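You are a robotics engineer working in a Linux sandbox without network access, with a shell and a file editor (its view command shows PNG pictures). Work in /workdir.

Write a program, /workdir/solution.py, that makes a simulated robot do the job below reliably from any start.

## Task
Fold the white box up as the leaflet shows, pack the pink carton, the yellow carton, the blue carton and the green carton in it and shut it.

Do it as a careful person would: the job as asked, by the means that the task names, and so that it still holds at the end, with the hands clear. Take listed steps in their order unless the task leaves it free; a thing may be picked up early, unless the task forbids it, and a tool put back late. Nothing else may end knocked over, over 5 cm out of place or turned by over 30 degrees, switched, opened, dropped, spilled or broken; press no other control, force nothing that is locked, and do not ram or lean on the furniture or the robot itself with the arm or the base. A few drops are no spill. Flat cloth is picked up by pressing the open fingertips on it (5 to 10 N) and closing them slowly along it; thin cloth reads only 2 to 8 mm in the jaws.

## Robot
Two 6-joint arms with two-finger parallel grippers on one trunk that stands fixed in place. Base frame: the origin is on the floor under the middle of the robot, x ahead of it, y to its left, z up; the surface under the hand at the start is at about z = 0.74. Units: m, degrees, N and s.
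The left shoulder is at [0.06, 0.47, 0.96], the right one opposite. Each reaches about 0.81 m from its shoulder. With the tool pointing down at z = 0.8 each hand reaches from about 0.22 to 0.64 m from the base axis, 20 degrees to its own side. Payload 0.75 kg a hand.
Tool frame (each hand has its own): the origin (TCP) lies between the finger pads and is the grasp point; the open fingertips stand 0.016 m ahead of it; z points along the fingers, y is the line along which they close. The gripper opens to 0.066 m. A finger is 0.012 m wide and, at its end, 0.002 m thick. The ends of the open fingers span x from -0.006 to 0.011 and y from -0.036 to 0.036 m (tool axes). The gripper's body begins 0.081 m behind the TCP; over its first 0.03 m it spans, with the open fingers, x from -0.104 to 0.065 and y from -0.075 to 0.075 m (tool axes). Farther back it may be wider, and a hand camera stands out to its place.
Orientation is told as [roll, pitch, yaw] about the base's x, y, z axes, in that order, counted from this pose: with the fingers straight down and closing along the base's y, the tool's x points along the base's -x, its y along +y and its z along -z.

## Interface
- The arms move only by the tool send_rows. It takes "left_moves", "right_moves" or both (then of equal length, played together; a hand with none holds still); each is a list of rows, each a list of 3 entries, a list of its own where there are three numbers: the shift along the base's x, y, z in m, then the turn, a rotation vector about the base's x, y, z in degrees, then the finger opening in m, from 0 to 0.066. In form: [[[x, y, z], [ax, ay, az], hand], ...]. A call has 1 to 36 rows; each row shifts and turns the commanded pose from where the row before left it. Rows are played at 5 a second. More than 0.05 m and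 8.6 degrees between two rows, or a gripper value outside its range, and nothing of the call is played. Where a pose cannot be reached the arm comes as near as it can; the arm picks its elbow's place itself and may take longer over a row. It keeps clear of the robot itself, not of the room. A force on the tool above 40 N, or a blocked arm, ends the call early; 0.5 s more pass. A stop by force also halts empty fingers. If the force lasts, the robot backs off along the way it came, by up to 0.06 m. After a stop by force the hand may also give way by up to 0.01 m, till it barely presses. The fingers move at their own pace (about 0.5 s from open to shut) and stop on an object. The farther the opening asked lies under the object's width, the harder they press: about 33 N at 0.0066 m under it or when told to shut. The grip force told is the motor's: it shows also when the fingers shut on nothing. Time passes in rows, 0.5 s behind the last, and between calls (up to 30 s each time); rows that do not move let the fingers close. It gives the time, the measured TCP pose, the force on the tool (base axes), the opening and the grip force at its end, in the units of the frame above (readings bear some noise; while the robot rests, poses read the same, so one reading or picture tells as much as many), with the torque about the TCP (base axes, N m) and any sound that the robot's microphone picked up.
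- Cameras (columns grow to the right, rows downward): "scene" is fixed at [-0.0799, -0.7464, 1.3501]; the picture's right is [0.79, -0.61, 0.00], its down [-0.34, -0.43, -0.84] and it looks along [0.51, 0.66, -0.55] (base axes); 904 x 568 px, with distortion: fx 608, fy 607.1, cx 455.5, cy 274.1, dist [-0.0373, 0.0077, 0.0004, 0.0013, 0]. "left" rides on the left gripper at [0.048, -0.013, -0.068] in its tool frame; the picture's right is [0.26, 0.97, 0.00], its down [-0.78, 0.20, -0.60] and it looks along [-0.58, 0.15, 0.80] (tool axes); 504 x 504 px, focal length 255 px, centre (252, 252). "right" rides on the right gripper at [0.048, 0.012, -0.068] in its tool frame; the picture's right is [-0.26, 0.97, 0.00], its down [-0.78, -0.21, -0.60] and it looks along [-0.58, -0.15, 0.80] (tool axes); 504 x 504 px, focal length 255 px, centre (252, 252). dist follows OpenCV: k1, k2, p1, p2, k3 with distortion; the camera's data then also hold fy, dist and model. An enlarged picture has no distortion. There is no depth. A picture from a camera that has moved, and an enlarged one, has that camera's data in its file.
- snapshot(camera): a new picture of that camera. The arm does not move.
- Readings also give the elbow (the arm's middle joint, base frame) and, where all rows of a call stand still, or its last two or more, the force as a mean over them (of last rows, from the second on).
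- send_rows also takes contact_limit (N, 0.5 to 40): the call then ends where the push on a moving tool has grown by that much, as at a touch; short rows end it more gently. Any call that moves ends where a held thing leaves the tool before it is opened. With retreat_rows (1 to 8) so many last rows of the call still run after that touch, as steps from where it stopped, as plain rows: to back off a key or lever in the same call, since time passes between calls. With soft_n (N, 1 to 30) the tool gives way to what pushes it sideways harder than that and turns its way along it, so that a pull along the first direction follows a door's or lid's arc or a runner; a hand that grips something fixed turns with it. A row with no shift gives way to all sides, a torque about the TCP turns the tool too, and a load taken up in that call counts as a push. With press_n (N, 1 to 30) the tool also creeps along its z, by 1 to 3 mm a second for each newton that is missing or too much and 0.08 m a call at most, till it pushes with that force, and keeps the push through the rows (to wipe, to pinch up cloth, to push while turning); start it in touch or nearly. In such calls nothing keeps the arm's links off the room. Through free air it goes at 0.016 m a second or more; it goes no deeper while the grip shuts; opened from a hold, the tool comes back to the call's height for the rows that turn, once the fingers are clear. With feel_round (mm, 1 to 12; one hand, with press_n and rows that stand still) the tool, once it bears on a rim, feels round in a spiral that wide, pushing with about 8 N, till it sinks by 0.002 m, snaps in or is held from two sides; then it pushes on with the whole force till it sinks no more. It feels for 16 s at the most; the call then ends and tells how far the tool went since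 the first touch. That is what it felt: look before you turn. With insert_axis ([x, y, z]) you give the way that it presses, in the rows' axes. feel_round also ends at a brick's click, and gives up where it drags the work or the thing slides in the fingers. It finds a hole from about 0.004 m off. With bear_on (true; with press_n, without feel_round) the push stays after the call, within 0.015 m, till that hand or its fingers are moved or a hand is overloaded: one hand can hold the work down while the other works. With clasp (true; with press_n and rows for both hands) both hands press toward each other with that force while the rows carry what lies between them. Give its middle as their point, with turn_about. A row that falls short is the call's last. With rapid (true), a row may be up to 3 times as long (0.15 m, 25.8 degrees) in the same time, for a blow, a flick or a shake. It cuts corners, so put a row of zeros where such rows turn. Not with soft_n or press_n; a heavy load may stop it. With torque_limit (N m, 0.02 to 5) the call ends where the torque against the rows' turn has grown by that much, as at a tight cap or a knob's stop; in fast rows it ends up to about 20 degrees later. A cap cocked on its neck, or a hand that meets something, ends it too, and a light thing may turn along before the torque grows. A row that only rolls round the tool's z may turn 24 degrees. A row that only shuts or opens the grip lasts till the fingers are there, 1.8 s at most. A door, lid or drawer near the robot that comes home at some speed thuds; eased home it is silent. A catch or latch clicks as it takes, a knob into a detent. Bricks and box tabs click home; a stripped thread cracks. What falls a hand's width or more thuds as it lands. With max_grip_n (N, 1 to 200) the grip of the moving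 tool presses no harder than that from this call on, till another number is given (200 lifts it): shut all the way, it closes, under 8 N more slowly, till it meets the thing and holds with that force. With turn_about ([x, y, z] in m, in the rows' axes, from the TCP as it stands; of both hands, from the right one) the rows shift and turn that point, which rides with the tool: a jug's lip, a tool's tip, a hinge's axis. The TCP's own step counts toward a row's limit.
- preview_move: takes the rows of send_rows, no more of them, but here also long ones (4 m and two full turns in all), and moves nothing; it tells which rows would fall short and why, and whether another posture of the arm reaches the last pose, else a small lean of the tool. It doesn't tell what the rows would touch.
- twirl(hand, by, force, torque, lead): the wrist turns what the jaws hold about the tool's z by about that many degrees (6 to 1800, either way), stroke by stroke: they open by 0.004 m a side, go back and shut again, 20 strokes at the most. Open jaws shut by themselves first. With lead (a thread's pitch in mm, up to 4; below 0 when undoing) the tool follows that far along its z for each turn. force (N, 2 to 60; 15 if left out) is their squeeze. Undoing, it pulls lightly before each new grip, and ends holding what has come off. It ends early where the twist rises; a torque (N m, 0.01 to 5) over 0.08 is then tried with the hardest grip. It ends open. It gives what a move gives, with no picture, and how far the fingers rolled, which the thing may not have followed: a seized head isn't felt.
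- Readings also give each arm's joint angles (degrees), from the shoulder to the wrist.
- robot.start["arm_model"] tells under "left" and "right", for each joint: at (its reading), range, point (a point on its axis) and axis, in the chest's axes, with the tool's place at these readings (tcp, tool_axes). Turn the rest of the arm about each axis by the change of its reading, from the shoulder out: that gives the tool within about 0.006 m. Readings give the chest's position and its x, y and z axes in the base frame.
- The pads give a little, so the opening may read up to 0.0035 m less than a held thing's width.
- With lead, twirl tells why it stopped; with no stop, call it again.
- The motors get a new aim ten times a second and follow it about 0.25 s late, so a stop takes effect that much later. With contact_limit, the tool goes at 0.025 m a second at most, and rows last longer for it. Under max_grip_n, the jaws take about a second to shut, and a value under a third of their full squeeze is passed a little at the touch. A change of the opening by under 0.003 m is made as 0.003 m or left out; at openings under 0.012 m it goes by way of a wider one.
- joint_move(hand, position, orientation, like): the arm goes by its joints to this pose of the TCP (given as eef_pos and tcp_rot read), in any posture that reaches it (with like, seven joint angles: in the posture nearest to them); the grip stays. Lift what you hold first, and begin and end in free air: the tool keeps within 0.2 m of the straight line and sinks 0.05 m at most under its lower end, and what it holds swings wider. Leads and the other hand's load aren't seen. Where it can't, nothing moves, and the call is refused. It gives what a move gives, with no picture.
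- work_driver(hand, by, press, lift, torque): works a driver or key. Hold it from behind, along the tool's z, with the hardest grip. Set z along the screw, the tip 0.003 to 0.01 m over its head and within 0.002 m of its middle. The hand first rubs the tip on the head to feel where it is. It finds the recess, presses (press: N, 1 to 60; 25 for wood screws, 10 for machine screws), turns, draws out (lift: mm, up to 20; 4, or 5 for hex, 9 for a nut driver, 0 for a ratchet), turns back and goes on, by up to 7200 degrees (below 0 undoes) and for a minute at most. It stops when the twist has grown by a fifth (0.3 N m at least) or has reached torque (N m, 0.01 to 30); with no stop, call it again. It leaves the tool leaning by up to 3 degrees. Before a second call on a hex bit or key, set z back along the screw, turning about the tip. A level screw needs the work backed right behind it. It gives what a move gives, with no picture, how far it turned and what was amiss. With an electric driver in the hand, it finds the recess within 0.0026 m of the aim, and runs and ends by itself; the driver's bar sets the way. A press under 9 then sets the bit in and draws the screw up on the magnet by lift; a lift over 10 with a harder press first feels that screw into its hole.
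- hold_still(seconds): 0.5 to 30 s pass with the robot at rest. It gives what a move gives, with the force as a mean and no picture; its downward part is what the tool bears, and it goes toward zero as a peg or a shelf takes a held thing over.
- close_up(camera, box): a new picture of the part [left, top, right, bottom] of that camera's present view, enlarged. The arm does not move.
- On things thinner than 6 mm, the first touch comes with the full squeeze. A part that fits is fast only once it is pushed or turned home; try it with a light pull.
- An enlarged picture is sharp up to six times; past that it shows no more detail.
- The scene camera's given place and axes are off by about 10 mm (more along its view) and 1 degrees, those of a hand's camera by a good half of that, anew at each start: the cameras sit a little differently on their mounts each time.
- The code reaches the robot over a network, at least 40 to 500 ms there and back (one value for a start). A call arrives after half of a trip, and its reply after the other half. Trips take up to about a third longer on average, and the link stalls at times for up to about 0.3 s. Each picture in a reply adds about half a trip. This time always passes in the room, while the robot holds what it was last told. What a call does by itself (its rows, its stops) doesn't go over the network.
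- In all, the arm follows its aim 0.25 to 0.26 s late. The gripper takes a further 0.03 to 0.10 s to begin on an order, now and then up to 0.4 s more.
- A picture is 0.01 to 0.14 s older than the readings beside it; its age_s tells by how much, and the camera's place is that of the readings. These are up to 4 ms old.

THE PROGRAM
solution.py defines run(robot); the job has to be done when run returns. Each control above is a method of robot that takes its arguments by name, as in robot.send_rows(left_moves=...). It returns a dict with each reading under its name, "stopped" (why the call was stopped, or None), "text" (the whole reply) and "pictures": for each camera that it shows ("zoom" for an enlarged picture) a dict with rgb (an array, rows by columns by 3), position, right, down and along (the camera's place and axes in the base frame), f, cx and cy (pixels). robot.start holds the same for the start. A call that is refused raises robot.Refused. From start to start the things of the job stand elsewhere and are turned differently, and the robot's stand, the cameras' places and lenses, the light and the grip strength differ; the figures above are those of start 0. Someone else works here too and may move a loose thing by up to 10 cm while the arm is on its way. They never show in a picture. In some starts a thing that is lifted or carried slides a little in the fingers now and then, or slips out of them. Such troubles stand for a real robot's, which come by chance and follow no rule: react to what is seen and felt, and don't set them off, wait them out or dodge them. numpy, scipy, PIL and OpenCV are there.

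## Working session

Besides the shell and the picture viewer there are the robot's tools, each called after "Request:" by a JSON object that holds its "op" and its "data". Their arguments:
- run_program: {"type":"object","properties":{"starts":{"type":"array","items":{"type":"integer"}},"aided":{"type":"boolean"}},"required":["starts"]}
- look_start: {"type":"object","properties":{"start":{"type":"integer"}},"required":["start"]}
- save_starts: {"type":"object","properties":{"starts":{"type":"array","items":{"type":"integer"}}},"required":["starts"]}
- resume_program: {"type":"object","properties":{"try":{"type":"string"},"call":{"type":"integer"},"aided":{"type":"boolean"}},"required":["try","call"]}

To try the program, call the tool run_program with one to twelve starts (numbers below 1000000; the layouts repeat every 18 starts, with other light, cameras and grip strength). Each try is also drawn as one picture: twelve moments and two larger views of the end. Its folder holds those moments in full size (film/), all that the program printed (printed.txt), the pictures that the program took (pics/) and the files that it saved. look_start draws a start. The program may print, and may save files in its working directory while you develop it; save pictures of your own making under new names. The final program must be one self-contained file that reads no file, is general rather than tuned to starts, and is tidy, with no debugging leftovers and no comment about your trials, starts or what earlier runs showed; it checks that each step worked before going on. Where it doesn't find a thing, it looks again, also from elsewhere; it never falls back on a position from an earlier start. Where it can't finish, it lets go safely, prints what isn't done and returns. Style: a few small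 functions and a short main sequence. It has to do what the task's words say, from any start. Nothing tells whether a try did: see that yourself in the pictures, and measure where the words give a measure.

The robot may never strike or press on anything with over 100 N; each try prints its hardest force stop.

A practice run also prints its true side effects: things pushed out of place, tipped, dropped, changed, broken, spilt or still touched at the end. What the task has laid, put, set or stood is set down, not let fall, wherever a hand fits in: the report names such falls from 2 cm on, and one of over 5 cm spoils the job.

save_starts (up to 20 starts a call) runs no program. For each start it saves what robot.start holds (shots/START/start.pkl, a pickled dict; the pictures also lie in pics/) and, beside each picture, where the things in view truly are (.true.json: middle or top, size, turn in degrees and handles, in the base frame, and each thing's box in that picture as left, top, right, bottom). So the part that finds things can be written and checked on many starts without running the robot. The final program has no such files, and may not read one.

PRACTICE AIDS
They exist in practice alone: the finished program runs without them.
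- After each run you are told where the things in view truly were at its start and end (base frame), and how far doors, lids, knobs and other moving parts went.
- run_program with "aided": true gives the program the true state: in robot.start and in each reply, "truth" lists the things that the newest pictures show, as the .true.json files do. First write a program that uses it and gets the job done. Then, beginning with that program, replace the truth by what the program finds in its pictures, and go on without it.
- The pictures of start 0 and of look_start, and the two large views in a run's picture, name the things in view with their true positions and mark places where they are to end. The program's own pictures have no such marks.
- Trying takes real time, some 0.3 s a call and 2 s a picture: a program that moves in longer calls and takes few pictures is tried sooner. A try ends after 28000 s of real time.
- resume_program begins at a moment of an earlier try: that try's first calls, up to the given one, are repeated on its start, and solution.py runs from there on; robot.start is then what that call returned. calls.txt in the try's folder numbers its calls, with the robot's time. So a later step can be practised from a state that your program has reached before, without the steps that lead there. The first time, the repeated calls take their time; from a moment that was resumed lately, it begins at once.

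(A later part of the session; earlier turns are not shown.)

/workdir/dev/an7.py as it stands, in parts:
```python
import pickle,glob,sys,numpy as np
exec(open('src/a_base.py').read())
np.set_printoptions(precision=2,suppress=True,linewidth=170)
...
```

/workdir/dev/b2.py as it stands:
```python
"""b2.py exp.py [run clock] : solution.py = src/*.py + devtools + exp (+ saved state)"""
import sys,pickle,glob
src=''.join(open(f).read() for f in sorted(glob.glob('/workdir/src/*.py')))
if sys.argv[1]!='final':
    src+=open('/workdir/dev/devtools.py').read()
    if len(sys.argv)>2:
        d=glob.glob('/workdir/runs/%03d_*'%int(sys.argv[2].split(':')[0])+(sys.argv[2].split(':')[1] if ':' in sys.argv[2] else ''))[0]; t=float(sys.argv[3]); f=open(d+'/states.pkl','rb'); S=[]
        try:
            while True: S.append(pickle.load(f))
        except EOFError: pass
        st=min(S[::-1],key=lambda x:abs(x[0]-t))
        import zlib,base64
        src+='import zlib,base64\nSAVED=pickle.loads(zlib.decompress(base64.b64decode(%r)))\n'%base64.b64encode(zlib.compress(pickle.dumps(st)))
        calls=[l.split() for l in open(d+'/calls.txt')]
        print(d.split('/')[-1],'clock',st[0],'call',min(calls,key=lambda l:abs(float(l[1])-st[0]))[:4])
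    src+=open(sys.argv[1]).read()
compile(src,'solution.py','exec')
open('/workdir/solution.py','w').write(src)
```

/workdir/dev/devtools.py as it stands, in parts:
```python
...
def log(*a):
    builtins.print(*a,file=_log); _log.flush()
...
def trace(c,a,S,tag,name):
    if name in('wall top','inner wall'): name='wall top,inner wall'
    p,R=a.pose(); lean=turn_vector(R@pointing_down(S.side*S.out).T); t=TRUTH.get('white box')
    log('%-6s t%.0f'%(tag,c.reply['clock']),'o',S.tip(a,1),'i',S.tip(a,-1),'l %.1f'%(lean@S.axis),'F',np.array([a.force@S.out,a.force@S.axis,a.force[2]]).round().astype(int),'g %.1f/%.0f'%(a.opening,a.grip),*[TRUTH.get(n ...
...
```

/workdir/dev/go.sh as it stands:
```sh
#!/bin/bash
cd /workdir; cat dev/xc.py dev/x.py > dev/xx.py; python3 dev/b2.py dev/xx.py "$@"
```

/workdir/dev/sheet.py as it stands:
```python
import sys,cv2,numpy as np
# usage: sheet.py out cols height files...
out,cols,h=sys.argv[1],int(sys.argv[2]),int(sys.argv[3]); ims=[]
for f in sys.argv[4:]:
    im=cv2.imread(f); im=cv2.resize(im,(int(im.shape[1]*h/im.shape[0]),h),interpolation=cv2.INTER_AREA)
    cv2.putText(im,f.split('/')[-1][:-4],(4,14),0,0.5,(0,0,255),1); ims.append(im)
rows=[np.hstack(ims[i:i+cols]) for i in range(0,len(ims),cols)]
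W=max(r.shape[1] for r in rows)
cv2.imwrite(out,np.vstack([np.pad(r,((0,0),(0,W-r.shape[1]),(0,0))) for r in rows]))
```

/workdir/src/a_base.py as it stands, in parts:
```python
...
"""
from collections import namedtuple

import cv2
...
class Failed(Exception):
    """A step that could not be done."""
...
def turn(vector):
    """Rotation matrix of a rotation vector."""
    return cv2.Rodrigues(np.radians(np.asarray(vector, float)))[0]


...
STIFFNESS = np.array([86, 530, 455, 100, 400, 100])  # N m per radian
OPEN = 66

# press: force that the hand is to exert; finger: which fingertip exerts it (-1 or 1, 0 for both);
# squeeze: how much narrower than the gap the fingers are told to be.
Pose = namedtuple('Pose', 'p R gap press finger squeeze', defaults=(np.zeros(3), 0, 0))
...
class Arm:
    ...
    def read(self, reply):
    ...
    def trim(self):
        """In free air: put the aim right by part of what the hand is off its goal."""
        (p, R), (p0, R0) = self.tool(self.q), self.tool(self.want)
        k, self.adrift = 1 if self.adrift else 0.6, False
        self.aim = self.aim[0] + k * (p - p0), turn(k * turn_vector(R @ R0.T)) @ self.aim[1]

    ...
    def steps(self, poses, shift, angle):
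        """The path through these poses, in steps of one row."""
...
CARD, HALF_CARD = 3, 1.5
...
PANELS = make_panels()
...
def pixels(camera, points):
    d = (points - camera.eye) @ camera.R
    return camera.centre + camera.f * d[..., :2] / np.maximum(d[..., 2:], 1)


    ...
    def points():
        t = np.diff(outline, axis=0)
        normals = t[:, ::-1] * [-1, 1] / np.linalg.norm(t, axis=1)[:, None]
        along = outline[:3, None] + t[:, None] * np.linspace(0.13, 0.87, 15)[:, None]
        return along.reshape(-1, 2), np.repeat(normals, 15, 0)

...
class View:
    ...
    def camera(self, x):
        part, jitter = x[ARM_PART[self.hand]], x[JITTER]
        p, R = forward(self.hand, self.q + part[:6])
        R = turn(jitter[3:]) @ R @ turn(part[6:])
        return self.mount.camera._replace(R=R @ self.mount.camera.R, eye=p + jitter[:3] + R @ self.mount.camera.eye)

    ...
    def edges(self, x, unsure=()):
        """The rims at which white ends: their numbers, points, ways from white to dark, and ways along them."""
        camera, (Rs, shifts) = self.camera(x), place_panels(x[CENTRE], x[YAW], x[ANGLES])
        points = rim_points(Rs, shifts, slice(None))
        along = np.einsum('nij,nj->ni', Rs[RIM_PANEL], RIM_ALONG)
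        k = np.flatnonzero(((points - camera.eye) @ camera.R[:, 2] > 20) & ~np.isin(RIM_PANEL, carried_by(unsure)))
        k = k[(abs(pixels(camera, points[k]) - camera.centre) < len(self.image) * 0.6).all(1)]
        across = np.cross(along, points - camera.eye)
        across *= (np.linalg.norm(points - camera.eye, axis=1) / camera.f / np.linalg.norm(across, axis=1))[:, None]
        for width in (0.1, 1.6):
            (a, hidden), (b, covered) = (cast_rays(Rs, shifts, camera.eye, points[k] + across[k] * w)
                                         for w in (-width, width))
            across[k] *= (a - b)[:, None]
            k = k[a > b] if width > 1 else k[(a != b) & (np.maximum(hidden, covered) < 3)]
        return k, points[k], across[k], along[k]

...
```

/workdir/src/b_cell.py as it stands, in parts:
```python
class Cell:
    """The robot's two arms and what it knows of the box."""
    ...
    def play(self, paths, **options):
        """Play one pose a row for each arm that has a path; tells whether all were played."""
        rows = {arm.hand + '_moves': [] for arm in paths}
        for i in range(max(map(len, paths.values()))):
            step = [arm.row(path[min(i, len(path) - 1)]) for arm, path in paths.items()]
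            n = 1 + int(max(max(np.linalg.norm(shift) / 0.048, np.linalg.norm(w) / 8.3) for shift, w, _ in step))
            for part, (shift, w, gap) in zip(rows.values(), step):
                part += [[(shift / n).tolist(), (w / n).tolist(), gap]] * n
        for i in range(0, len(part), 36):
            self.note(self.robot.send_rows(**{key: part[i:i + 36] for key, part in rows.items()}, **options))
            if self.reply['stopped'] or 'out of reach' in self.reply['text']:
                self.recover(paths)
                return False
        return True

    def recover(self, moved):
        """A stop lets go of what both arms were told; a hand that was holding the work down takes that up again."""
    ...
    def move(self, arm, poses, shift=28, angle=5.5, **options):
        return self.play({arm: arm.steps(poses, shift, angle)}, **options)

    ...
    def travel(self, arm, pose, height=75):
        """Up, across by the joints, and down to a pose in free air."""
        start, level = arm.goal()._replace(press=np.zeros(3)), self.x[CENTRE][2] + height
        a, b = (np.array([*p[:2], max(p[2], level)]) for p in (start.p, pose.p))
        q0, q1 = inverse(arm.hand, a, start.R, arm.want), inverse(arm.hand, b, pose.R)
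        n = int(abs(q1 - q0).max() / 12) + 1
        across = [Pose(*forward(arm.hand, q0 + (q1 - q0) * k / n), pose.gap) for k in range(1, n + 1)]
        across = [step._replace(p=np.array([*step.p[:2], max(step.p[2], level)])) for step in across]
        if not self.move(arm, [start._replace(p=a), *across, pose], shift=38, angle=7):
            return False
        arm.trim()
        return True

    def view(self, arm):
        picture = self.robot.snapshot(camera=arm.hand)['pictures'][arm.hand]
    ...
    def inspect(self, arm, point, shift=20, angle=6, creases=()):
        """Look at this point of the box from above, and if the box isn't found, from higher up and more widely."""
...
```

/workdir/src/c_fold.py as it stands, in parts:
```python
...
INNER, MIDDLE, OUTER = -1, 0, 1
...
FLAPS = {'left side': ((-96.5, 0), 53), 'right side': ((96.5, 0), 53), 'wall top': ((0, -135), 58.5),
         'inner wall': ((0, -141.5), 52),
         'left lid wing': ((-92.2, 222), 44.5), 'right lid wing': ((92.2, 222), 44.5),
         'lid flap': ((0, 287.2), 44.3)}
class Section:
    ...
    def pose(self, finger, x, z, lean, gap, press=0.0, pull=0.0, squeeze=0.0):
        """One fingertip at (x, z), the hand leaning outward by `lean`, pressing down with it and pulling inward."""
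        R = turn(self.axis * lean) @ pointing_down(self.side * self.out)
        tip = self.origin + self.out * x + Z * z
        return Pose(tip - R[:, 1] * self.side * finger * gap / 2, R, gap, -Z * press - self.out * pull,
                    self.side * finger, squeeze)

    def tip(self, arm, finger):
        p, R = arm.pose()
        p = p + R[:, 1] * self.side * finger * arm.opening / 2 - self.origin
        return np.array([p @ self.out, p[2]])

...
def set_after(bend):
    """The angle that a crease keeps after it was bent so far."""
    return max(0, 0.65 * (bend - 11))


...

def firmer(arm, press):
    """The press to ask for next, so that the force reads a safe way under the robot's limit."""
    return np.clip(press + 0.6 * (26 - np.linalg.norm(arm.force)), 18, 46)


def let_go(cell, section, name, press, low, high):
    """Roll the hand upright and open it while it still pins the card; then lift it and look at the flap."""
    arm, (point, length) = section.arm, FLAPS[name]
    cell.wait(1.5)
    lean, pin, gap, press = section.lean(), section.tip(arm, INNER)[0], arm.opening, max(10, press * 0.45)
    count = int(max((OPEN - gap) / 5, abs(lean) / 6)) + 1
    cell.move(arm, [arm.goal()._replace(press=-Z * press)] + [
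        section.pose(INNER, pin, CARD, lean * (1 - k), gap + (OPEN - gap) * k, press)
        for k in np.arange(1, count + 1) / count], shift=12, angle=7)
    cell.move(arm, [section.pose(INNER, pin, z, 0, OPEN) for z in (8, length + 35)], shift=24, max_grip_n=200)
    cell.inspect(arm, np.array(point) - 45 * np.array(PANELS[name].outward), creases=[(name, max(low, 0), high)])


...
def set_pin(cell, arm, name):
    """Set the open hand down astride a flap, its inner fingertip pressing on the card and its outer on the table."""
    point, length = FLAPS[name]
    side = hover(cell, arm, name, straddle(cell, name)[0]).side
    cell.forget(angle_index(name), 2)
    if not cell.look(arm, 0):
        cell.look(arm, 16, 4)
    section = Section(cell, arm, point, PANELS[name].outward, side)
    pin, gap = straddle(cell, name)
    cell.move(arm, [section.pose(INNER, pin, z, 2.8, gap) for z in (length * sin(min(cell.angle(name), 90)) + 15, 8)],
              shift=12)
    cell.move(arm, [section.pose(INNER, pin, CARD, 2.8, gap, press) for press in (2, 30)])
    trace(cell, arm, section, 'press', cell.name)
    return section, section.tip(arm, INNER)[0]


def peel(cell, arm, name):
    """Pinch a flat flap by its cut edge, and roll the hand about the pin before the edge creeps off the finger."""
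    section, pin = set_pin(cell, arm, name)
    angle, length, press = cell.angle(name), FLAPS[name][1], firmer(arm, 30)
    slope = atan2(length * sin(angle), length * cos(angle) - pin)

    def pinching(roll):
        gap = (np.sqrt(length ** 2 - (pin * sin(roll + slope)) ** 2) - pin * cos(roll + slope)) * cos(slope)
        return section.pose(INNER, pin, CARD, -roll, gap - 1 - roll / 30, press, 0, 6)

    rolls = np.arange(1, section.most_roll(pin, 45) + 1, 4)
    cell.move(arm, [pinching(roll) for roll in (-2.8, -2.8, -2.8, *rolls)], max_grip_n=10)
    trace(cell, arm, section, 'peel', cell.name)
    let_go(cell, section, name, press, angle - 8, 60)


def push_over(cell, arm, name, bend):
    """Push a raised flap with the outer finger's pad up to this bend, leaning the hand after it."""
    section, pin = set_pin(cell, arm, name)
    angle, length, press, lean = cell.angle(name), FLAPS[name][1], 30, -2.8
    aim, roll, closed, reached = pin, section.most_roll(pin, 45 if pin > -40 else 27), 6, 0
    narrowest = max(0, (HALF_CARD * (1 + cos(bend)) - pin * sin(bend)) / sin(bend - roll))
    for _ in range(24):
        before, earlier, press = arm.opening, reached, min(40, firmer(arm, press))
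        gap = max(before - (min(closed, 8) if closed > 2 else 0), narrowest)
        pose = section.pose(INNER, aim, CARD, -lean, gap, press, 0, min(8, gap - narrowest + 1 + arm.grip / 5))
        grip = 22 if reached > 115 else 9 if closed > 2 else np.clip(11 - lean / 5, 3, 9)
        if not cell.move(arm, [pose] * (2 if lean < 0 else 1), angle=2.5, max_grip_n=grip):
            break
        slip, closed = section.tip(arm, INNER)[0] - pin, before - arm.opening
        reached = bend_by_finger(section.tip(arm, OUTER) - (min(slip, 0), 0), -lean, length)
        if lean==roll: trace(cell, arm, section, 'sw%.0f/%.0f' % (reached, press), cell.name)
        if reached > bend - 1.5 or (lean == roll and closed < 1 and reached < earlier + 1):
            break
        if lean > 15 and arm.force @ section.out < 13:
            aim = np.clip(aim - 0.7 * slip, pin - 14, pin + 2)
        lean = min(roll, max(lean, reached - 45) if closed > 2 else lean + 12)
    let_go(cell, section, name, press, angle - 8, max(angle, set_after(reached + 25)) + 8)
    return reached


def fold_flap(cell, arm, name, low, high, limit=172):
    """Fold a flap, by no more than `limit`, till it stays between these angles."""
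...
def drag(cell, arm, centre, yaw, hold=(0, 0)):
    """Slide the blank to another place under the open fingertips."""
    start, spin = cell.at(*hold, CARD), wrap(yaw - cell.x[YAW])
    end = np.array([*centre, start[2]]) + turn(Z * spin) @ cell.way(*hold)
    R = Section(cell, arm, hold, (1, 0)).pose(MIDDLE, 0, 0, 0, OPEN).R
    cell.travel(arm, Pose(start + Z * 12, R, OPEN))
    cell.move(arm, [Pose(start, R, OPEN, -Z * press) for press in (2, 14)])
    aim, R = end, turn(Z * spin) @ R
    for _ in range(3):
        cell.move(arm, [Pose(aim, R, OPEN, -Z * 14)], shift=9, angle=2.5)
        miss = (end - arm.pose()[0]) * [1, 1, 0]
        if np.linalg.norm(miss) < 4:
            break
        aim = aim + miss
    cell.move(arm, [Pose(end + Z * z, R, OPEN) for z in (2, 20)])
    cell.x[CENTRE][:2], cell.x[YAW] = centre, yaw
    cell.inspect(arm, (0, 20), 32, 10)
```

```bash
cd /workdir; python3 dev/lg.py - | cut -c1-130
```

```text
062_start15
look1 r t746 ok 89/107 [286 -112 738 182] e [-2.5 1.] 0 fw=89/? iw=91/? lbe=69/68 lfe=90/? llw=3/0 ls=88/89 rbe=74/72 rfe=90/? rs=
press t749 o [48.9 0.2] i [-16.5 3.1] l 2.6 F [2 1 20] g 65.5/0 0.2
peel t753 o [14.4 34.4] i [-17.3 3.7] l -44.1 F [-2 1 20] g 44.1/0 12.0
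look2 r t760 ok 160/201 [286 -113 738 182] e [-1.3 0.9] 0 llw=10/12 wt=88/88
look3 r t763 ok 87/107 [286 -112 738 182] e [-1.8 1.1] 0 
press t766 o [47.7 -0.] i [-17.3 3.1] l 2.8 F [-2 0 18] g 65.1/0 12.0
peel t770 o [17.8 37.3] i [-15.3 4.3] l -44.9 F [7 2 14] g 46.8/6 76.5
look4 r t778 ok 163/202 [280 -114 738 181] e [-2.1 0.5] -0 llw=34/36
look5 r t780 ok 106/129 [280 -114 738 181] e [-2.3 0.6] 0 rs=88/89
press t783 o [41.3 -0.] i [-23.3 3.2] l 2.9 F [-5 -2 21] g 64.7/0 35.8
sw156/34 t792 o [-14.9 9.9] i [-19.5 5.2] l -45.5 F [8 0 17] g 6.6/14 149.9
sw155/39 t793 o [-15.8 10.7] i [-18.2 8.1] l -46.4 F [10 0 21] g 3.5/18 145.2
sw161/40 t795 o [-21.5 9.7] i [-25.6 5.4] l -46.0 F [9 2 19] g 5.9/16 149.3
sw161/40 t795 o [-21.6 9.7] i [-25.7 5.4] l -46.0 F [7 1 20] g 5.9/16 149.4
look6 r t804 ok 147/195 [275 -113 738 180] e [-1.9 0.3] 0 llw=87/87
look7 r t807 ok 108/132 [274 -113 738 180] e [-2.4 0.3] 0 
press t810 o [16.7 0.] i [-48.3 3.] l 2.7 F [-4 -2 30] g 65.1/0 86.8
STOP t813 stopped in row 6 (right hand): the force on the tool passed its limit at 42 []
look8 r t820 ok 146/194 [275 -113 738 179] e [-1.7 0.7] -0 
look9 r t822 ok 113/134 [275 -113 738 180] e [-1.9 0.7] -0 
press t825 o [15.8 0.2] i [-49.3 3.3] l 2.8 F [-2 1 20] g 65.1/0 86.8
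sw156/38 t831 o [-24.7 14.2] i [-45.6 3.7] l -26.5 F [5 1 14] g 23.4/0 153.5
sw170/40 t833 o [-36.7 9.6] i [-48.2 3.8] l -27.0 F [8 0 12] g 12.9/10 165.9
sw170/40 t834 o [-37.6 9.5] i [-48.7 3.7] l -27.2 F [8 1 13] g 12.5/16 166.0
look10 r t842 ok 145/197 [273 -113 738 177] e [-1.7 0.8] 1 llw=97/98
look11 r t848 ok 49/54 [273 -113 738 177] e [-2. 0.8] 1 fw=89/90
press t850 o [48.1 0.4] i [-17.7 3.4] l 2.6 F [0 -2 28] g 65.9/0 0.1
peel t854 o [21.1 39.4] i [-12.7 4.9] l -45.6 F [8 -1 17] g 48.4/6 58.1
STOP t857 stopped in row 1 (right hand): the held thing left the tool; the commanded []
look12 r t862 ok 97/113 [275 -100 738 177] e [-1.9 0.6] 1 lf=21/28
look13 r t865 ok 44/52 [274 -100 738 178] e [-2.4 0.8] 1 
STOP t868 stopped in row 2 (right hand): the force on the tool passed its limit at 56 []
press t868 o [48. 0.8] i [-17.4 3.8] l 2.6 F [0 -1 6] g 65.5/0 28.3
peel t871 o [15.4 33.1] i [-12.9 5.2] l -44.5 F [4 -4 8] g 39.8/2 62.3
look14 r t879 ok 94/114 [277 -88 738 177] e [-2.6 1.1] 1 
look15 r t882 ok 44/51 [277 -88 738 177] e [-2.8 1.3] 1 
STOP t885 stopped in row 2 (right hand): the force on the tool passed its limit at 54 []
press t885 o [48.9 0.6] i [-16.9 3.7] l 2.6 F [-1 0 3] g 65.9/0 30.0
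peel t888 o [18. 32.8] i [-10.2 4.6] l -45.0 F [4 -5 11] g 39.8/0 76.6
look16 r t896 ok 98/113 [277 -83 738 177] e [-3.1 0.7] 1 lf=36/41
look17 r t899 ok 44/52 [277 -83 738 177] e [-3.2 0.9] 1 
press t902 o [43.3 0.6] i [-22.2 3.4] l 2.5 F [-1 -1 27] g 65.5/0 40.7
sw138/33 t911 o [-10.1 12.6] i [-18.1 4.6] l -44.7 F [2 -1 16] g 11.3/1 143.5
sw150/39 t912 o [-12. 10.1] i [-17. 4.8] l -46.6 F [9 -3 28] g 7.4/8 152.9
sw151/37 t914 o [-12.3 9.9] i [-17.3 4.5] l -47.2 F [11 -2 24] g 7.4/17 153.8
sw155/37 t914 o [-13.8 9.7] i [-18.8 4.3] l -47.2 F [12 -1 24] g 7.4/17 153.8
sw156/36 t915 o [-14.5 9.7] i [-19.6 4.2] l -47.1 F [12 0 23] g 7.4/17 153.7
sw157/36 t916 o [-15.7 9.9] i [-20.8 4.4] l -47.1 F [12 0 24] g 7.4/17 153.7
sw158/35 t917 o [-16.5 10.] i [-21.6 4.5] l -47.2 F [12 -2 24] g 7.4/17 153.8
look18 r t926 FAIL 43/97 [261 -87 738 175] e [-24.5 -6.6] -0 lbe=66/68 lf=101/91
look19 r t928 FAIL 69/219 [255 -92 738 178] e [-30.7 -11.3] 2 lf=107/91 ls=93/?
  File "solution.py", line 644, in inspect
    raise Failed('the box is lost from sight')
<run_path>.Failed: the box is lost from sight
```

```bash
cd /workdir && python3 dev/sheet.py pics/s.png 4 400 runs/062_start15/look{12,13,18,19}.jpg
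```

```text
(no output)
```

View /workdir/pics/s.png

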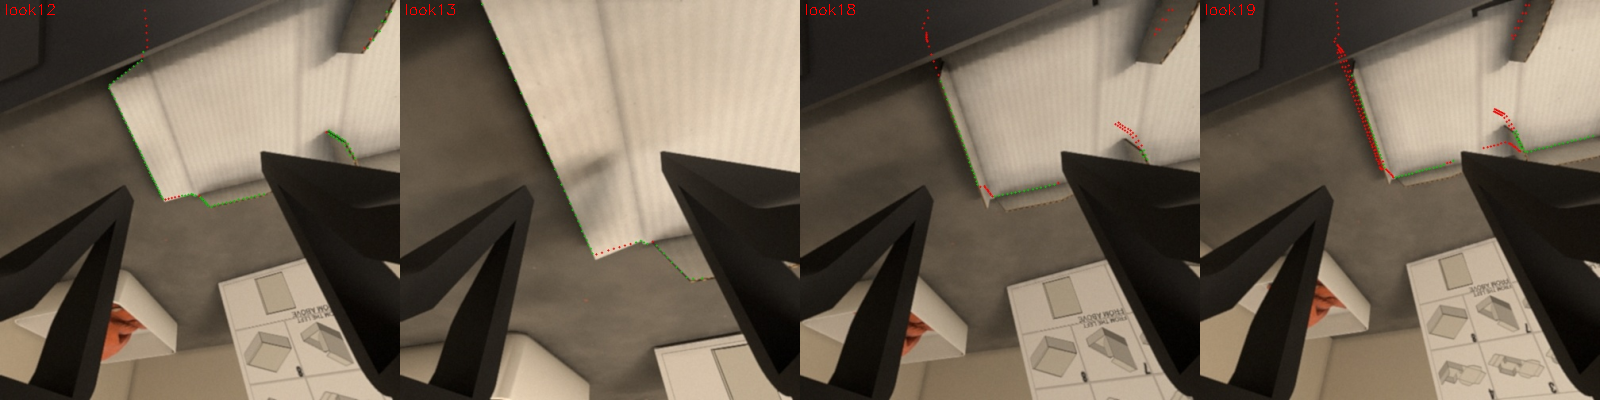

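```bash
cd /workdir && python3 - <<'E'
s=open('src/a_base.py').read()
s=s.replace('''OPEN = 66
''','''OPEN = 66
PLATFORM_EDGE, PLATFORM_TOP = 178, 830  # the robot's own platform overhangs the table
''')
s=s.replace('''        k = k[(abs(pixels(camera, points[k]) - camera.centre) < len(self.image) * 0.6).all(1)]
''','''        k = k[(abs(pixels(camera, points[k]) - camera.centre) < len(self.image) * 0.6).all(1)]
        rays = camera.eye - points[k]
        k = k[points[k, 0] + np.minimum(0, rays[:, 0] / rays[:, 2] * (PLATFORM_TOP - points[k, 2])) > PLATFORM_EDGE]
''')
open('src/a_base.py','w').write(s)
s=open('src/c_fold.py').read()
s=s.replace('''    return np.clip(press + 0.6 * (26 - np.linalg.norm(arm.force)), 18, 46)
''','''    return np.clip(press + 0.6 * (26 - np.linalg.norm(arm.force)), 6, 46)


def bear_down(cell, arm, pose):
    """Press with the hand in this pose, harder step by step; gives the press that it was last asked for."""
    press = 14
    cell.move(arm, [pose._replace(press=-Z * 2), pose._replace(press=-Z * press)])
    for _ in range(3):
        if arm.force[2] > 21:
            break
        press += min(14, 25 - arm.force[2])
        cell.move(arm, [pose._replace(press=-Z * press)])
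    return press
''')
s=s.replace('''    cell.move(arm, [section.pose(INNER, pin, CARD, 2.8, gap, press) for press in (2, 30)])
    trace(cell, arm, section, 'press', cell.name)
    return section, section.tip(arm, INNER)[0]''','''    arm.trim()
    press = bear_down(cell, arm, section.pose(INNER, pin, CARD, 2.8, gap))
    trace(cell, arm, section, 'P%.0f' % press, cell.name)
    return section, section.tip(arm, INNER)[0], press''')
s=s.replace('''    section, pin = set_pin(cell, arm, name)
    angle, length, press = cell.angle(name), FLAPS[name][1], firmer(arm, 30)''','''    section, pin, press = set_pin(cell, arm, name)
    angle, length, press = cell.angle(name), FLAPS[name][1], firmer(arm, press)''')
s=s.replace('''    section, pin = set_pin(cell, arm, name)
    angle, length, press, lean = cell.angle(name), FLAPS[name][1], 30, -2.8''','''    section, pin, press = set_pin(cell, arm, name)
    angle, length, lean = cell.angle(name), FLAPS[name][1], -2.8''')
s=s.replace("min(40, firmer(arm, press))","firmer(arm, press)")
s=s.replace("cell.inspect(arm, np.array(point) - 45 * np.array(PANELS[name].outward), creases","cell.inspect(arm, np.array(point) * 0.55, creases")
s=s.replace("        if lean==roll: trace(cell, arm, section, 'sw%.0f/%.0f' % (reached, press), cell.name)\n","")
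s=s.replace("    let_go(cell, section, name, press, angle - 8, max(angle, set_after(reached + 25)) + 8)","    trace(cell, arm, section, 'sw%.0f/%.0f' % (reached, press), cell.name)\n    let_go(cell, section, name, press, angle - 8, max(angle, set_after(reached + 25)) + 8)")
open('src/c_fold.py','w').write(s)
E
cat > dev/x.py <<'E'
def run(robot):
    c=Cell(robot); a=c.right
    fold_flap(c,a,'lid flap',98,106)
    drag(c,a,(360,-112),180)
    fold_flap(c,a,'right lid wing',96,104)
    drag(c,a,(330,-60),180)
E
dev/go.sh 62 842
```

```text
062_start15 clock 842.3 call ['533', '842.3', 's', 'send_rows']
```

Request:
{"op": "resume_program", "data": {"try": "062_start15", "call": 534, "aided": true}}

```text
start 15: the program crashed; ended at 1178 s after 247 calls; force stops 1, the hardest at 42 N; side effects: none; picture: runs/063_start15/film.png
truly, at the start (base frame, m): white box middle [0.394, -0.181, 0.741], turned -177.0 degrees; pink carton middle [0.581, 0.222, 0.76], turned 115.0 degrees; white box inside top [0.394, -0.183, 0.743], turned -177.0 degrees; yellow carton middle [0.499, 0.244, 0.76], turned 105.0 degrees; blue carton middle [0.454, 0.173, 0.76], turned 108.0 degrees; green carton middle [0.372, 0.195, 0.76], turned 118.0 degrees; order board middle [0.486, 0.212, 0.744], turned 111.0 degrees; white box inner wall middle [0.385, -0.014, 0.741], turned to -0.0 degrees (shut 90.0, open 0.0); white box right front ear middle [0.266, -0.08, 0.741], turned to -0.0 degrees (shut 90.0, open 0.0); white box wall top middle [0.387, -0.043, 0.741], turned to -0.0 degrees (shut 90.0, open 0.0); white box front wall middle [0.388, -0.073, 0.741], turned to -0.0 degrees (shut 90.0, open 0.0); white box right side middle [0.271, -0.187, 0.741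], turned to 0.0 degrees (shut 90.0, open 0.0); white box right back ear middle [0.277, -0.294, 0.741], turned to 0.0 degrees (shut 90.0, open 0.0); white box left front ear middle [0.511, -0.067, 0.741], turned to -0.0 degrees (shut 90.0, open 0.0); white box back wall middle [0.399, -0.289, 0.741], turned to -0.0 degrees (shut 90.0, open 0.0); white box left side middle [0.517, -0.175, 0.741], turned to 0.0 degrees (shut 90.0, open 0.0)
truly, at the end (base frame, m): white box middle [0.333, -0.089, 0.742], turned 177.0 degrees; pink carton middle [0.581, 0.222, 0.76], turned 115.0 degrees; white box inside top [0.333, -0.09, 0.743], turned 177.0 degrees; yellow carton middle [0.499, 0.244, 0.76], turned 105.0 degrees; blue carton middle [0.454, 0.173, 0.76], turned 108.0 degrees; green carton middle [0.372, 0.195, 0.76], turned 118.0 degrees; white box right back ear middle [0.259, -0.172, 0.768], turned to 71.3 degrees (shut 90.0, open 0.0); white box back wall middle [0.327, -0.197, 0.742], turned to -0.0 degrees (shut 90.0, open 0.0); white box lid middle [0.321, -0.3, 0.741], turned to 0.0 degrees (shut 90.0, open 0.0); white box right lid wing middle [0.208, -0.297, 0.742], turned to 0.3 degrees (shut 90.0, open 0.0); white box left back ear middle [0.397, -0.182, 0.768], turned to 68.5 degrees (shut 90.0, open 0.0); white box lid flap middle [0.317, -0.371, 0.763], turned to 101.8 degrees (shut 90.0, open 0.0); white box left lid wing middle [0.41, -0.308, 0.762], turned to 97.7 degrees (shut 90.0, open 0.0); white box right side middle [0.237, -0.083, 0.768], turned to 90.3 degrees (shut 90.0, open 0.0); white box left side middle [0.43, -0.094, 0.768], turned to 89.0 degrees (shut 90.0, open 0.0); white box wall top middle [0.337, -0.01, 0.795], turned to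 88.2 degrees (shut 90.0, open 0.0)
truly, parts that move: white box inner wall turns from 90 (shut) to 0 (open) degrees: -0 at the start, -0 to 91 on the way, 91 at the end; white box right front ear turns from 90 (shut) to 0 (open) degrees: -0 at the start, -0 to -0 on the way, -0 at the end; white box wall top turns from 90 (shut) to 0 (open) degrees: -0 at the start, -0 to 88.3 on the way, 88.2 at the end; white box front wall turns from 90 (shut) to 0 (open) degrees: -0 at the start, -0 to 89.5 on the way, 89.5 at the end; white box right side turns from 90 (shut) to 0 (open) degrees: 0 at the start, 0 to 90.3 on the way, 90.3 at the end; white box right back ear turns from 90 (shut) to 0 (open) degrees: 0 at the start, 0 to 71.6 on the way, 71.3 at the end; white box left front ear turns from 90 (shut) to 0 (open) degrees: -0 at the start, -0 to 89.6 on the way, 89.6 at the end; white box back wall turns from 90 (shut) to 0 (open) degrees: -0 at the start, -0.1 to 0.6 on the way, -0 at the end
Traceback (most recent call last):
  File "solution.py", line 1065, in run
    fold_flap(c,a,'right lid wing',96,104)
    ~~~~~~~~~^^^^^^^^^^^^^^^^^^^^^^^^^^^^^
  File "solution.py", line 828, in fold_flap
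    raise Failed(f'the {name} does not stay folded')
<run_path>.Failed: the right lid wing does not stay folded
```

```bash
cd /workdir; python3 dev/lg.py - | cut -c1-130
```

```text
063_start15
look1 r t848 ok 51/54 [273 -113 738 177] e [-1.6 0.9] 1 fw=89/90 iw=91/? lbe=68/? lfe=90/? llw=97/98 ls=88/89 rbe=74/72 rfe=90/? r
P14 t850 o [47.5 0.5] i [-18.3 3.6] l 2.7 F [0 -1 22] g 65.9/0 0.1
peel t854 o [22.3 40.5] i [-12.4 5.2] l -45.5 F [7 -2 15] g 49.5/6 61.4
STOP t857 stopped in row 1 (right hand): the held thing left the tool; the commanded []
look2 r t862 ok 93/100 [275 -97 738 177] e [-1.7 1.3] -0 lf=34/26
look3 r t865 ok 41/53 [274 -98 738 178] e [-2.1 0.2] -0 rs=91/90
P14 t868 o [44.5 0.5] i [-21.4 3.5] l 2.6 F [2 -5 31] g 65.9/0 26.5
sw160/26 t879 o [-15.2 8.5] i [-18.7 4.8] l -46.8 F [11 -2 26] g 5.1/11 147.0
look4 r t889 ok 84/99 [277 -91 738 178] e [-2.5 -0.2] 0 iw=91/91 lf=84/85
look5 r t891 ok 50/54 [277 -90 738 178] e [-2.6 0.2] 0 
P14 t894 o [17.9 0.6] i [-47.9 3.6] l 2.7 F [1 0 26] g 65.9/0 84.8
sw164/21 t902 o [-26.9 10.6] i [-38.4 4.] l -29.6 F [14 -3 32] g 13.3/0 163.7
look6 r t911 ok 96/110 [279 -88 738 177] e [-1.4 0.] -0 lbe=69/68 lf=95/96
look7 r t914 ok 39/49 [279 -87 738 177] e [-1.8 0.3] -0 
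P30 t919 o [18.9 0.3] i [-46.9 3.3] l 2.6 F [0 0 29] g 65.9/0 95.7
sw163/35 t926 o [-25.2 10.6] i [-36.4 4.1] l -29.9 F [12 -4 29] g 12.9/28 162.9
look8 r t934 ok 98/111 [281 -84 738 177] e [-0.6 -0.4] 0 
look9 r t937 ok 39/50 [281 -84 738 177] e [-0.9 -0.2] 1 
P14 t940 o [17.9 0.4] i [-47.9 3.7] l 2.9 F [1 -3 28] g 65.9/0 97.1
sw163/25 t948 o [-26.3 11.2] i [-38.2 4.3] l -30.1 F [14 -4 29] g 13.7/28 154.1
look10 r t958 ok 96/111 [285 -67 738 177] e [-1.9 0.2] 0 
look11 r t960 ok 38/47 [284 -67 738 177] e [-2.1 0.5] 0 
P14 t963 o [19.8 0.3] i [-46. 3.4] l 2.7 F [3 -3 29] g 65.9/0 97.0
sw162/23 t971 o [-24.1 10.7] i [-35.2 4.3] l -30.0 F [15 -4 32] g 12.9/28 162.4
look12 r t980 ok 96/113 [288 -64 738 177] e [-1. 0.6] 0 
look13 r t982 ok 36/48 [287 -64 738 177] e [-1.2 0.8] 0 
P14 t986 o [19.4 0.4] i [-46.4 3.4] l 2.6 F [4 -4 33] g 65.9/0 97.1
sw162/18 t993 o [-23.4 10.9] i [-35.3 4.] l -30.0 F [15 -3 33] g 13.7/17 159.2
look14 r t1002 ok 102/114 [290 -59 738 177] e [-1.8 0.6] 0 rbe=71/71
look15 r t1005 ok 49/51 [290 -59 738 177] e [-1.9 0.9] 0 
P22 t1009 o [20.3 0.5] i [-45.1 3.3] l 2.5 F [1 -2 27] g 65.5/0 97.1
sw169/42 t1017 o [-29.8 9.1] i [-38.6 4.1] l -29.3 F [10 -2 31] g 10.1/0 170.6
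look16 r t1026 ok 103/118 [289 -63 738 177] e [-1.3 1.4] 0 lf=101/102
look17 r t1039 ok 161/177 [330 -87 738 177] e [-2.2 2.] 0 lfe=90/90 wt=88/88
STOP t1042 ["row 11 (row 11: the arm would meet the robot's body; short by 0.005 m and 0.0 degrees)"]
look18 r t1042 ok 166/250 [330 -87 739 177] e [-2.1 1.7] -0 
STOP t1043 ["row 1 (row 1: the arm would meet the robot's body; short by 0.011 m and 1.0 degrees)"]
STOP t1044 ["row 1 (row 1: the arm would meet the robot's body; short by 0.028 m and 1.0 degrees)"]
STOP t1045 ["row 1 (row 1: the arm would meet the robot's body; short by 0.027 m and 1.0 degrees)"]
STOP t1046 ["row 1 (row 1: the arm would meet the robot's body; short by 0.029 m and 1.0 degrees)"]
STOP t1046 ["row 1 (row 1: the arm would meet the robot's body; short by 0.031 m and 1.0 degrees)"]
P56 t1046 o [43.6 77.3] i [-22.3 77.2] l -0.1 F [0 -1 0] g 65.9/0 0.3
STOP t1047 ["row 1 (row 1: the arm would meet the robot's body; short by 0.029 m and 1.0 degrees)"]
peel t1047 o [40.4 77.5] i [-19.3 77.4] l -0.2 F [-1 -2 -2] g 59.7/0 0.3
STOP t1050 ["row 2 (row 2: the arm would meet the robot's body; short by 0.006 m and 0.0 degrees)"]
STOP t1052 ["row 1 (row 1: the arm would meet the robot's body; short by 0.024 m and 0.0 degrees)"]
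look19 r t1054 ok 207/232 [330 -87 739 177] e [-2.2 1.6] 0 rlw=17/0
STOP t1056 ["row 7 (row 7: the arm would meet the robot's body; short by 0.006 m and 0.0 degrees)"]
look20 r t1056 FAIL 155/274 [330 -87 738 177] e [-2.3 1.9] 0 
look21 r t1056 ok 167/275 [331 -87 739 176] e [-1.5 2.] -0 
STOP t1058 ["row 1 (row 1: the arm would meet the robot's body; short by 0.011 m and 1.0 degrees)"]
STOP t1059 ["row 1 (row 1: the arm would meet the robot's body; short by 0.026 m and 1.0 degrees)"]
STOP t1059 ["row 1 (row 1: the arm would meet the robot's body; short by 0.03 m and 1.0 degrees)"]
STOP t1060 ["row 1 (row 1: the arm would meet the robot's body; short by 0.029 m and 1.0 degrees)"]
STOP t1061 ["row 1 (row 1: the arm would meet the robot's body; short by 0.032 m and 1.0 degrees)"]
P56 t1061 o [44.4 79.6] i [-21.5 79.4] l -0.1 F [-1 -1 -2] g 65.9/0 0.3
STOP t1062 ["row 1 (row 1: the arm would meet the robot's body; short by 0.029 m and 1.0 degrees)"]
peel t1062 o [40.6 79.4] i [-18.2 79.4] l -0.0 F [-2 -2 0] g 58.9/0 0.3
STOP t1066 ["row 2 (row 2: the arm would meet the robot's body; short by 0.009 m and 1.0 degrees)"]
STOP t1068 ["row 1 (row 1: the arm would meet the robot's body; short by 0.02 m and 1.0 degrees)"]
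look22 r t1070 ok 203/227 [331 -87 739 177] e [-2. 1.9] 0 
STOP t1072 ["row 7 (row 7: the arm would meet the robot's body; short by 0.006 m and 0.0 degrees)"]
look23 r t1072 FAIL 151/273 [330 -86 738 177] e [-2.1 2.3] 0 
look24 r t1072 FAIL 156/272 [330 -87 738 176] e [-2.1 1.7] -0 
STOP t1074 ["row 1 (row 1: the arm would meet the robot's body; short by 0.01 m and 1.0 degrees)"]
STOP t1074 ["row 1 (row 1: the arm would meet the robot's body; short by 0.026 m and 1.0 degrees)"]
STOP t1075 ["row 1 (row 1: the arm would meet the robot's body; short by 0.027 m and 1.0 degrees)"]
STOP t1076 ["row 1 (row 1: the arm would meet the robot's body; short by 0.03 m and 1.0 degrees)"]
STOP t1077 ["row 1 (row 1: the arm would meet the robot's body; short by 0.031 m and 1.0 degrees)"]
P56 t1077 o [45.7 78.2] i [-20.2 78.] l -0.2 F [-1 -1 0] g 65.9/0 0.3
STOP t1078 ["row 1 (row 1: the arm would meet the robot's body; short by 0.029 m and 1.0 degrees)"]
peel t1078 o [42.2 78.3] i [-17.5 78.3] l -0.1 F [-2 0 -1] g 59.7/0 0.3
STOP t1082 ["row 2 (row 2: the arm would meet the robot's body; short by 0.008 m and 0.0 degrees)"]
STOP t1083 ["row 1 (row 1: the arm would meet the robot's body; short by 0.018 m and 0.0 degrees)"]
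look25 r t1086 ok 204/229 [331 -87 739 177] e [-1.5 1.7] 0 
STOP t1088 ["row 7 (row 7: the arm would meet the robot's body; short by 0.008 m and 0.0 degrees)"]
look26 r t1088 FAIL 161/271 [331 -87 738 177] e [-1.8 1.9] 0 
look27 r t1088 ok 170/273 [330 -87 738 176] e [-2.1 1.7] -0 
STOP t1090 ["row 1 (row 1: the arm would meet the robot's body; short by 0.011 m and 1.0 degrees)"]
STOP t1091 ["row 1 (row 1: the arm would meet the robot's body; short by 0.025 m and 1.0 degrees)"]
STOP t1092 ["row 1 (row 1: the arm would meet the robot's body; short by 0.03 m and 1.0 degrees)"]
STOP t1092 ["row 1 (row 1: the arm would meet the robot's body; short by 0.028 m and 1.0 degrees)"]
STOP t1093 ["row 1 (row 1: the arm would meet the robot's body; short by 0.03 m and 1.0 degrees)"]
P56 t1093 o [42.6 78.7] i [-23.3 78.7] l -0.1 F [-1 -1 0] g 65.9/0 0.3
STOP t1094 ["row 1 (row 1: the arm would meet the robot's body; short by 0.031 m and 1.0 degrees)"]
peel t1094 o [39.7 78.5] i [-20. 78.7] l 0.1 F [-1 0 0] g 59.7/0 0.3
STOP t1097 ["row 1 (row 1: the arm would meet the robot's body; short by 0.004 m and 1.0 degrees)"]
STOP t1098 ["row 1 (row 1: the arm would meet the robot's body; short by 0.013 m and 0.0 degrees)"]
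look28 r t1100 ok 197/224 [330 -87 738 177] e [-2.5 2.] 0 
STOP t1103 ["row 7 (row 7: the arm would meet the robot's body; short by 0.006 m and 0.0 degrees)"]
look29 r t1103 FAIL 154/273 [330 -86 738 177] e [-2.2 2.3] 0 
look30 r t1103 FAIL 161/272 [331 -87 738 176] e [-1.8 2.] -0 
STOP t1104 ["row 1 (row 1: the arm would meet the robot's body; short by 0.01 m and 1.0 degrees)"]
STOP t1105 ["row 1 (row 1: the arm would meet the robot's body; short by 0.025 m and 1.0 degrees)"]
STOP t1106 ["row 1 (row 1: the arm would meet the robot's body; short by 0.029 m and 1.0 degrees)"]
STOP t1107 ["row 1 (row 1: the arm would meet the robot's body; short by 0.029 m and 1.0 degrees)"]
STOP t1108 ["row 1 (row 1: the arm would meet the robot's body; short by 0.03 m and 1.0 degrees)"]
P56 t1108 o [45. 77.8] i [-20.9 77.6] l -0.2 F [-2 -2 -1] g 65.9/0 0.3
STOP t1108 ["row 1 (row 1: the arm would meet the robot's body; short by 0.028 m and 1.0 degrees)"]
peel t1108 o [40.9 77.4] i [-18. 77.5] l 0.0 F [-1 -2 -2] g 58.9/0 0.3
STOP t1112 ["row 2 (row 2: the arm would meet the robot's body; short by 0.011 m and 0.0 degrees)"]
STOP t1114 ["row 1 (row 1: the arm would meet the robot's body; short by 0.017 m and 0.0 degrees)"]
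look31 r t1116 ok 197/226 [330 -87 738 177] e [-2.1 1.6] 0 
STOP t1118 ["row 7 (row 7: the arm would meet the robot's body; short by 0.005 m and 0.0 degrees)"]
look32 r t1118 FAIL 158/278 [330 -86 738 177] e [-2.3 2.1] 0 
look33 r t1118 FAIL 161/278 [330 -87 738 176] e [-2.1 1.6] -0 
STOP t1120 ["row 1 (row 1: the arm would meet the robot's body; short by 0.011 m and 1.0 degrees)"]
STOP t1121 ["row 1 (row 1: the arm would meet the robot's body; short by 0.028 m and 1.0 degrees)"]
STOP t1122 ["row 1 (row 1: the arm would meet the robot's body; short by 0.029 m and 1.0 degrees)"]
STOP t1122 ["row 1 (row 1: the arm would meet the robot's body; short by 0.03 m and 1.0 degrees)"]
STOP t1123 ["row 1 (row 1: the arm would meet the robot's body; short by 0.031 m and 1.0 degrees)"]
P56 t1123 o [46. 79.9] i [-19.9 80.] l 0.0 F [0 -1 -1] g 65.9/0 0.3
STOP t1124 ["row 1 (row 1: the arm would meet the robot's body; short by 0.031 m and 1.0 degrees)"]
peel t1124 o [43.3 80.] i [-16.8 79.9] l -0.2 F [0 -1 -1] g 60.1/0 0.3
STOP t1128 ["row 2 (row 2: the arm would meet the robot's body; short by 0.008 m and 0.0 degrees)"]
STOP t1129 ["row 1 (row 1: the arm would meet the robot's body; short by 0.016 m and 0.0 degrees)"]
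look34 r t1132 ok 198/225 [330 -87 738 177] e [-2.1 2.] 0 
STOP t1134 ["row 7 (row 7: the arm would meet the robot's body; short by 0.004 m and 0.0 degrees)"]
look35 r t1134 FAIL 158/276 [331 -86 738 177] e [-1.9 2.2] 0 
look36 r t1134 FAIL 162/278 [331 -86 738 176] e [-1.2 2.1] -0 
STOP t1136 ["row 1 (row 1: the arm would meet the robot's body; short by 0.013 m and 1.0 degrees)"]
STOP t1136 ["row 1 (row 1: the arm would meet the robot's body; short by 0.025 m and 1.0 degrees)"]
STOP t1137 ["row 1 (row 1: the arm would meet the robot's body; short by 0.029 m and 1.0 degrees)"]
STOP t1138 ["row 1 (row 1: the arm would meet the robot's body; short by 0.03 m and 1.0 degrees)"]
STOP t1139 ["row 1 (row 1: the arm would meet the robot's body; short by 0.03 m and 1.0 degrees)"]
P56 t1139 o [45. 78.9] i [-20.9 78.6] l -0.3 F [-2 -1 0] g 65.9/0 0.3
STOP t1140 ["row 1 (row 1: the arm would meet the robot's body; short by 0.03 m and 1.0 degrees)"]
peel t1140 o [41.4 78.7] i [-17.5 78.8] l 0.0 F [-1 -2 -1] g 58.9/0 0.3
STOP t1144 ["row 2 (row 2: the arm would meet the robot's body; short by 0.008 m and 0.0 degrees)"]
STOP t1145 ["row 1 (row 1: the arm would meet the robot's body; short by 0.019 m and 0.0 degrees)"]
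look37 r t1148 ok 200/225 [330 -87 738 177] e [-2.3 1.3] 0 
STOP t1150 ["row 7 (row 7: the arm would meet the robot's body; short by 0.007 m and 0.0 degrees)"]
look38 r t1150 FAIL 153/277 [330 -87 738 177] e [-2.2 1.3] 0 
look39 r t1150 FAIL 159/275 [330 -87 738 176] e [-2.3 1.8] -0 
STOP t1152 ["row 1 (row 1: the arm would meet the robot's body; short by 0.009 m and 1.0 degrees)"]
STOP t1152 ["row 1 (row 1: the arm would meet the robot's body; short by 0.026 m and 1.0 degrees)"]
STOP t1153 ["row 1 (row 1: the arm would meet the robot's body; short by 0.027 m and 1.0 degrees)"]
STOP t1154 ["row 1 (row 1: the arm would meet the robot's body; short by 0.031 m and 1.0 degrees)"]
STOP t1155 ["row 1 (row 1: the arm would meet the robot's body; short by 0.03 m and 1.0 degrees)"]
P56 t1155 o [44.7 78.3] i [-21.2 78.6] l 0.2 F [-1 -1 0] g 65.9/0 0.3
STOP t1156 ["row 1 (row 1: the arm would meet the robot's body; short by 0.031 m and 1.0 degrees)"]
peel t1156 o [41.6 78.4] i [-17.3 78.5] l 0.0 F [0 1 0] g 58.9/0 0.3
STOP t1160 ["row 2 (row 2: the arm would meet the robot's body; short by 0.011 m and 0.0 degrees)"]
STOP t1161 ["row 1 (row 1: the arm would meet the robot's body; short by 0.019 m and 0.0 degrees)"]
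look40 r t1163 ok 199/226 [330 -87 738 177] e [-2.4 1.7] 0 
STOP t1165 ["row 7 (row 7: the arm would meet the robot's body; short by 0.007 m and 0.0 degrees)"]
look41 r t1165 FAIL 159/276 [330 -86 738 177] e [-2.4 2.1] 0 
look42 r t1165 FAIL 166/279 [331 -87 738 176] e [-1.9 1.8] -0 
STOP t1167 ["row 1 (row 1: the arm would meet the robot's body; short by 0.011 m and 1.0 degrees)"]
STOP t1168 ["row 1 (row 1: the arm would meet the robot's body; short by 0.028 m and 1.0 degrees)"]
STOP t1168 ["row 1 (row 1: the arm would meet the robot's body; short by 0.029 m and 1.0 degrees)"]
STOP t1169 ["row 1 (row 1: the arm would meet the robot's body; short by 0.031 m and 1.0 degrees)"]
STOP t1170 ["row 1 (row 1: the arm would meet the robot's body; short by 0.032 m and 1.0 degrees)"]
P56 t1170 o [46.7 83.2] i [-19.2 83.3] l 0.0 F [-1 -2 0] g 65.9/0 0.3
STOP t1171 ["row 1 (row 1: the arm would meet the robot's body; short by 0.031 m and 1.0 degrees)"]
peel t1171 o [44.2 83.1] i [-15.9 83.4] l 0.2 F [-1 -1 0] g 60.1/0 0.3
STOP t1175 ["row 2 (row 2: the arm would meet the robot's body; short by 0.011 m and 0.0 degrees)"]
STOP t1176 stopped in row 2 (right hand): the arm was blocked (arm near the robot's bo ["row 1 (row 1: the arm would meet the robo
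look43 r t1177 ok 207/233 [330 -87 738 177] e [-2.2 1.8] 0 
  File "solution.py", line 828, in fold_flap
    raise Failed(f'the {name} does not stay folded')
<run_path>.Failed: the right lid wing does not stay folded
```

```bash
cd /workdir
python3 - <<'E'
s=open('src/b_cell.py').read()
s=s.replace('''                self.recover(paths)
                return False
''','''                self.recover(paths)
                if max(map(float, re.findall(r'short by ([\\d.]+) m', self.reply['text'])), default=0) > 0.009:
                    raise Failed('a hand cannot get where it is needed')
                return False
''')
open('src/b_cell.py','w').write(s)
s=open('src/a_base.py').read()
s=s.replace("from collections import namedtuple\n","import re\nfrom collections import namedtuple\n")
open('src/a_base.py','w').write(s)
s=open('src/c_fold.py').read()
s=s.replace('''    cell.move(arm, [Pose(start, R, OPEN, -Z * press) for press in (2, 14)])
    aim, R = end, turn(Z * spin) @ R
    for _ in range(3):
        cell.move(arm, [Pose(aim, R, OPEN, -Z * 14)], shift=9, angle=2.5)
''','''    cell.move(arm, [Pose(start, R, OPEN, -Z * press) for press in (2, 14)])
    aim, R = end, turn(Z * spin) @ R
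    log('drag',arm.force,arm.pose()[0]-start)
    for _ in range(3):
        cell.move(arm, [Pose(aim, R, OPEN, -Z * 14)], shift=9, angle=2.5)
        log('drag',arm.force,arm.pose()[0]-end)
''')
open('src/c_fold.py','w').write(s)
E
cat > dev/x.py <<'E'
def run(robot):
    c=Cell(robot); a=c.right
    for k in range(3):
        if c.x[18]>360: break
        drag(c,a,(368,-90),180)
    fold_flap(c,a,'right lid wing',95,104)
    for k in range(2):
        if np.linalg.norm(c.x[18:20]-(330,-60))<10: break
        drag(c,a,(330,-60),180)
E
dev/go.sh 63 1039; grep -n " 1039\.\| 1038\.\| 1040\." runs/063_start15/calls.txt
```

```text
063_start15 clock 1038.9 call ['655', '1038.9', 's', 'send_rows']
655:655 1038.9 s send_rows
656:656 1039.0 s snapshot
```

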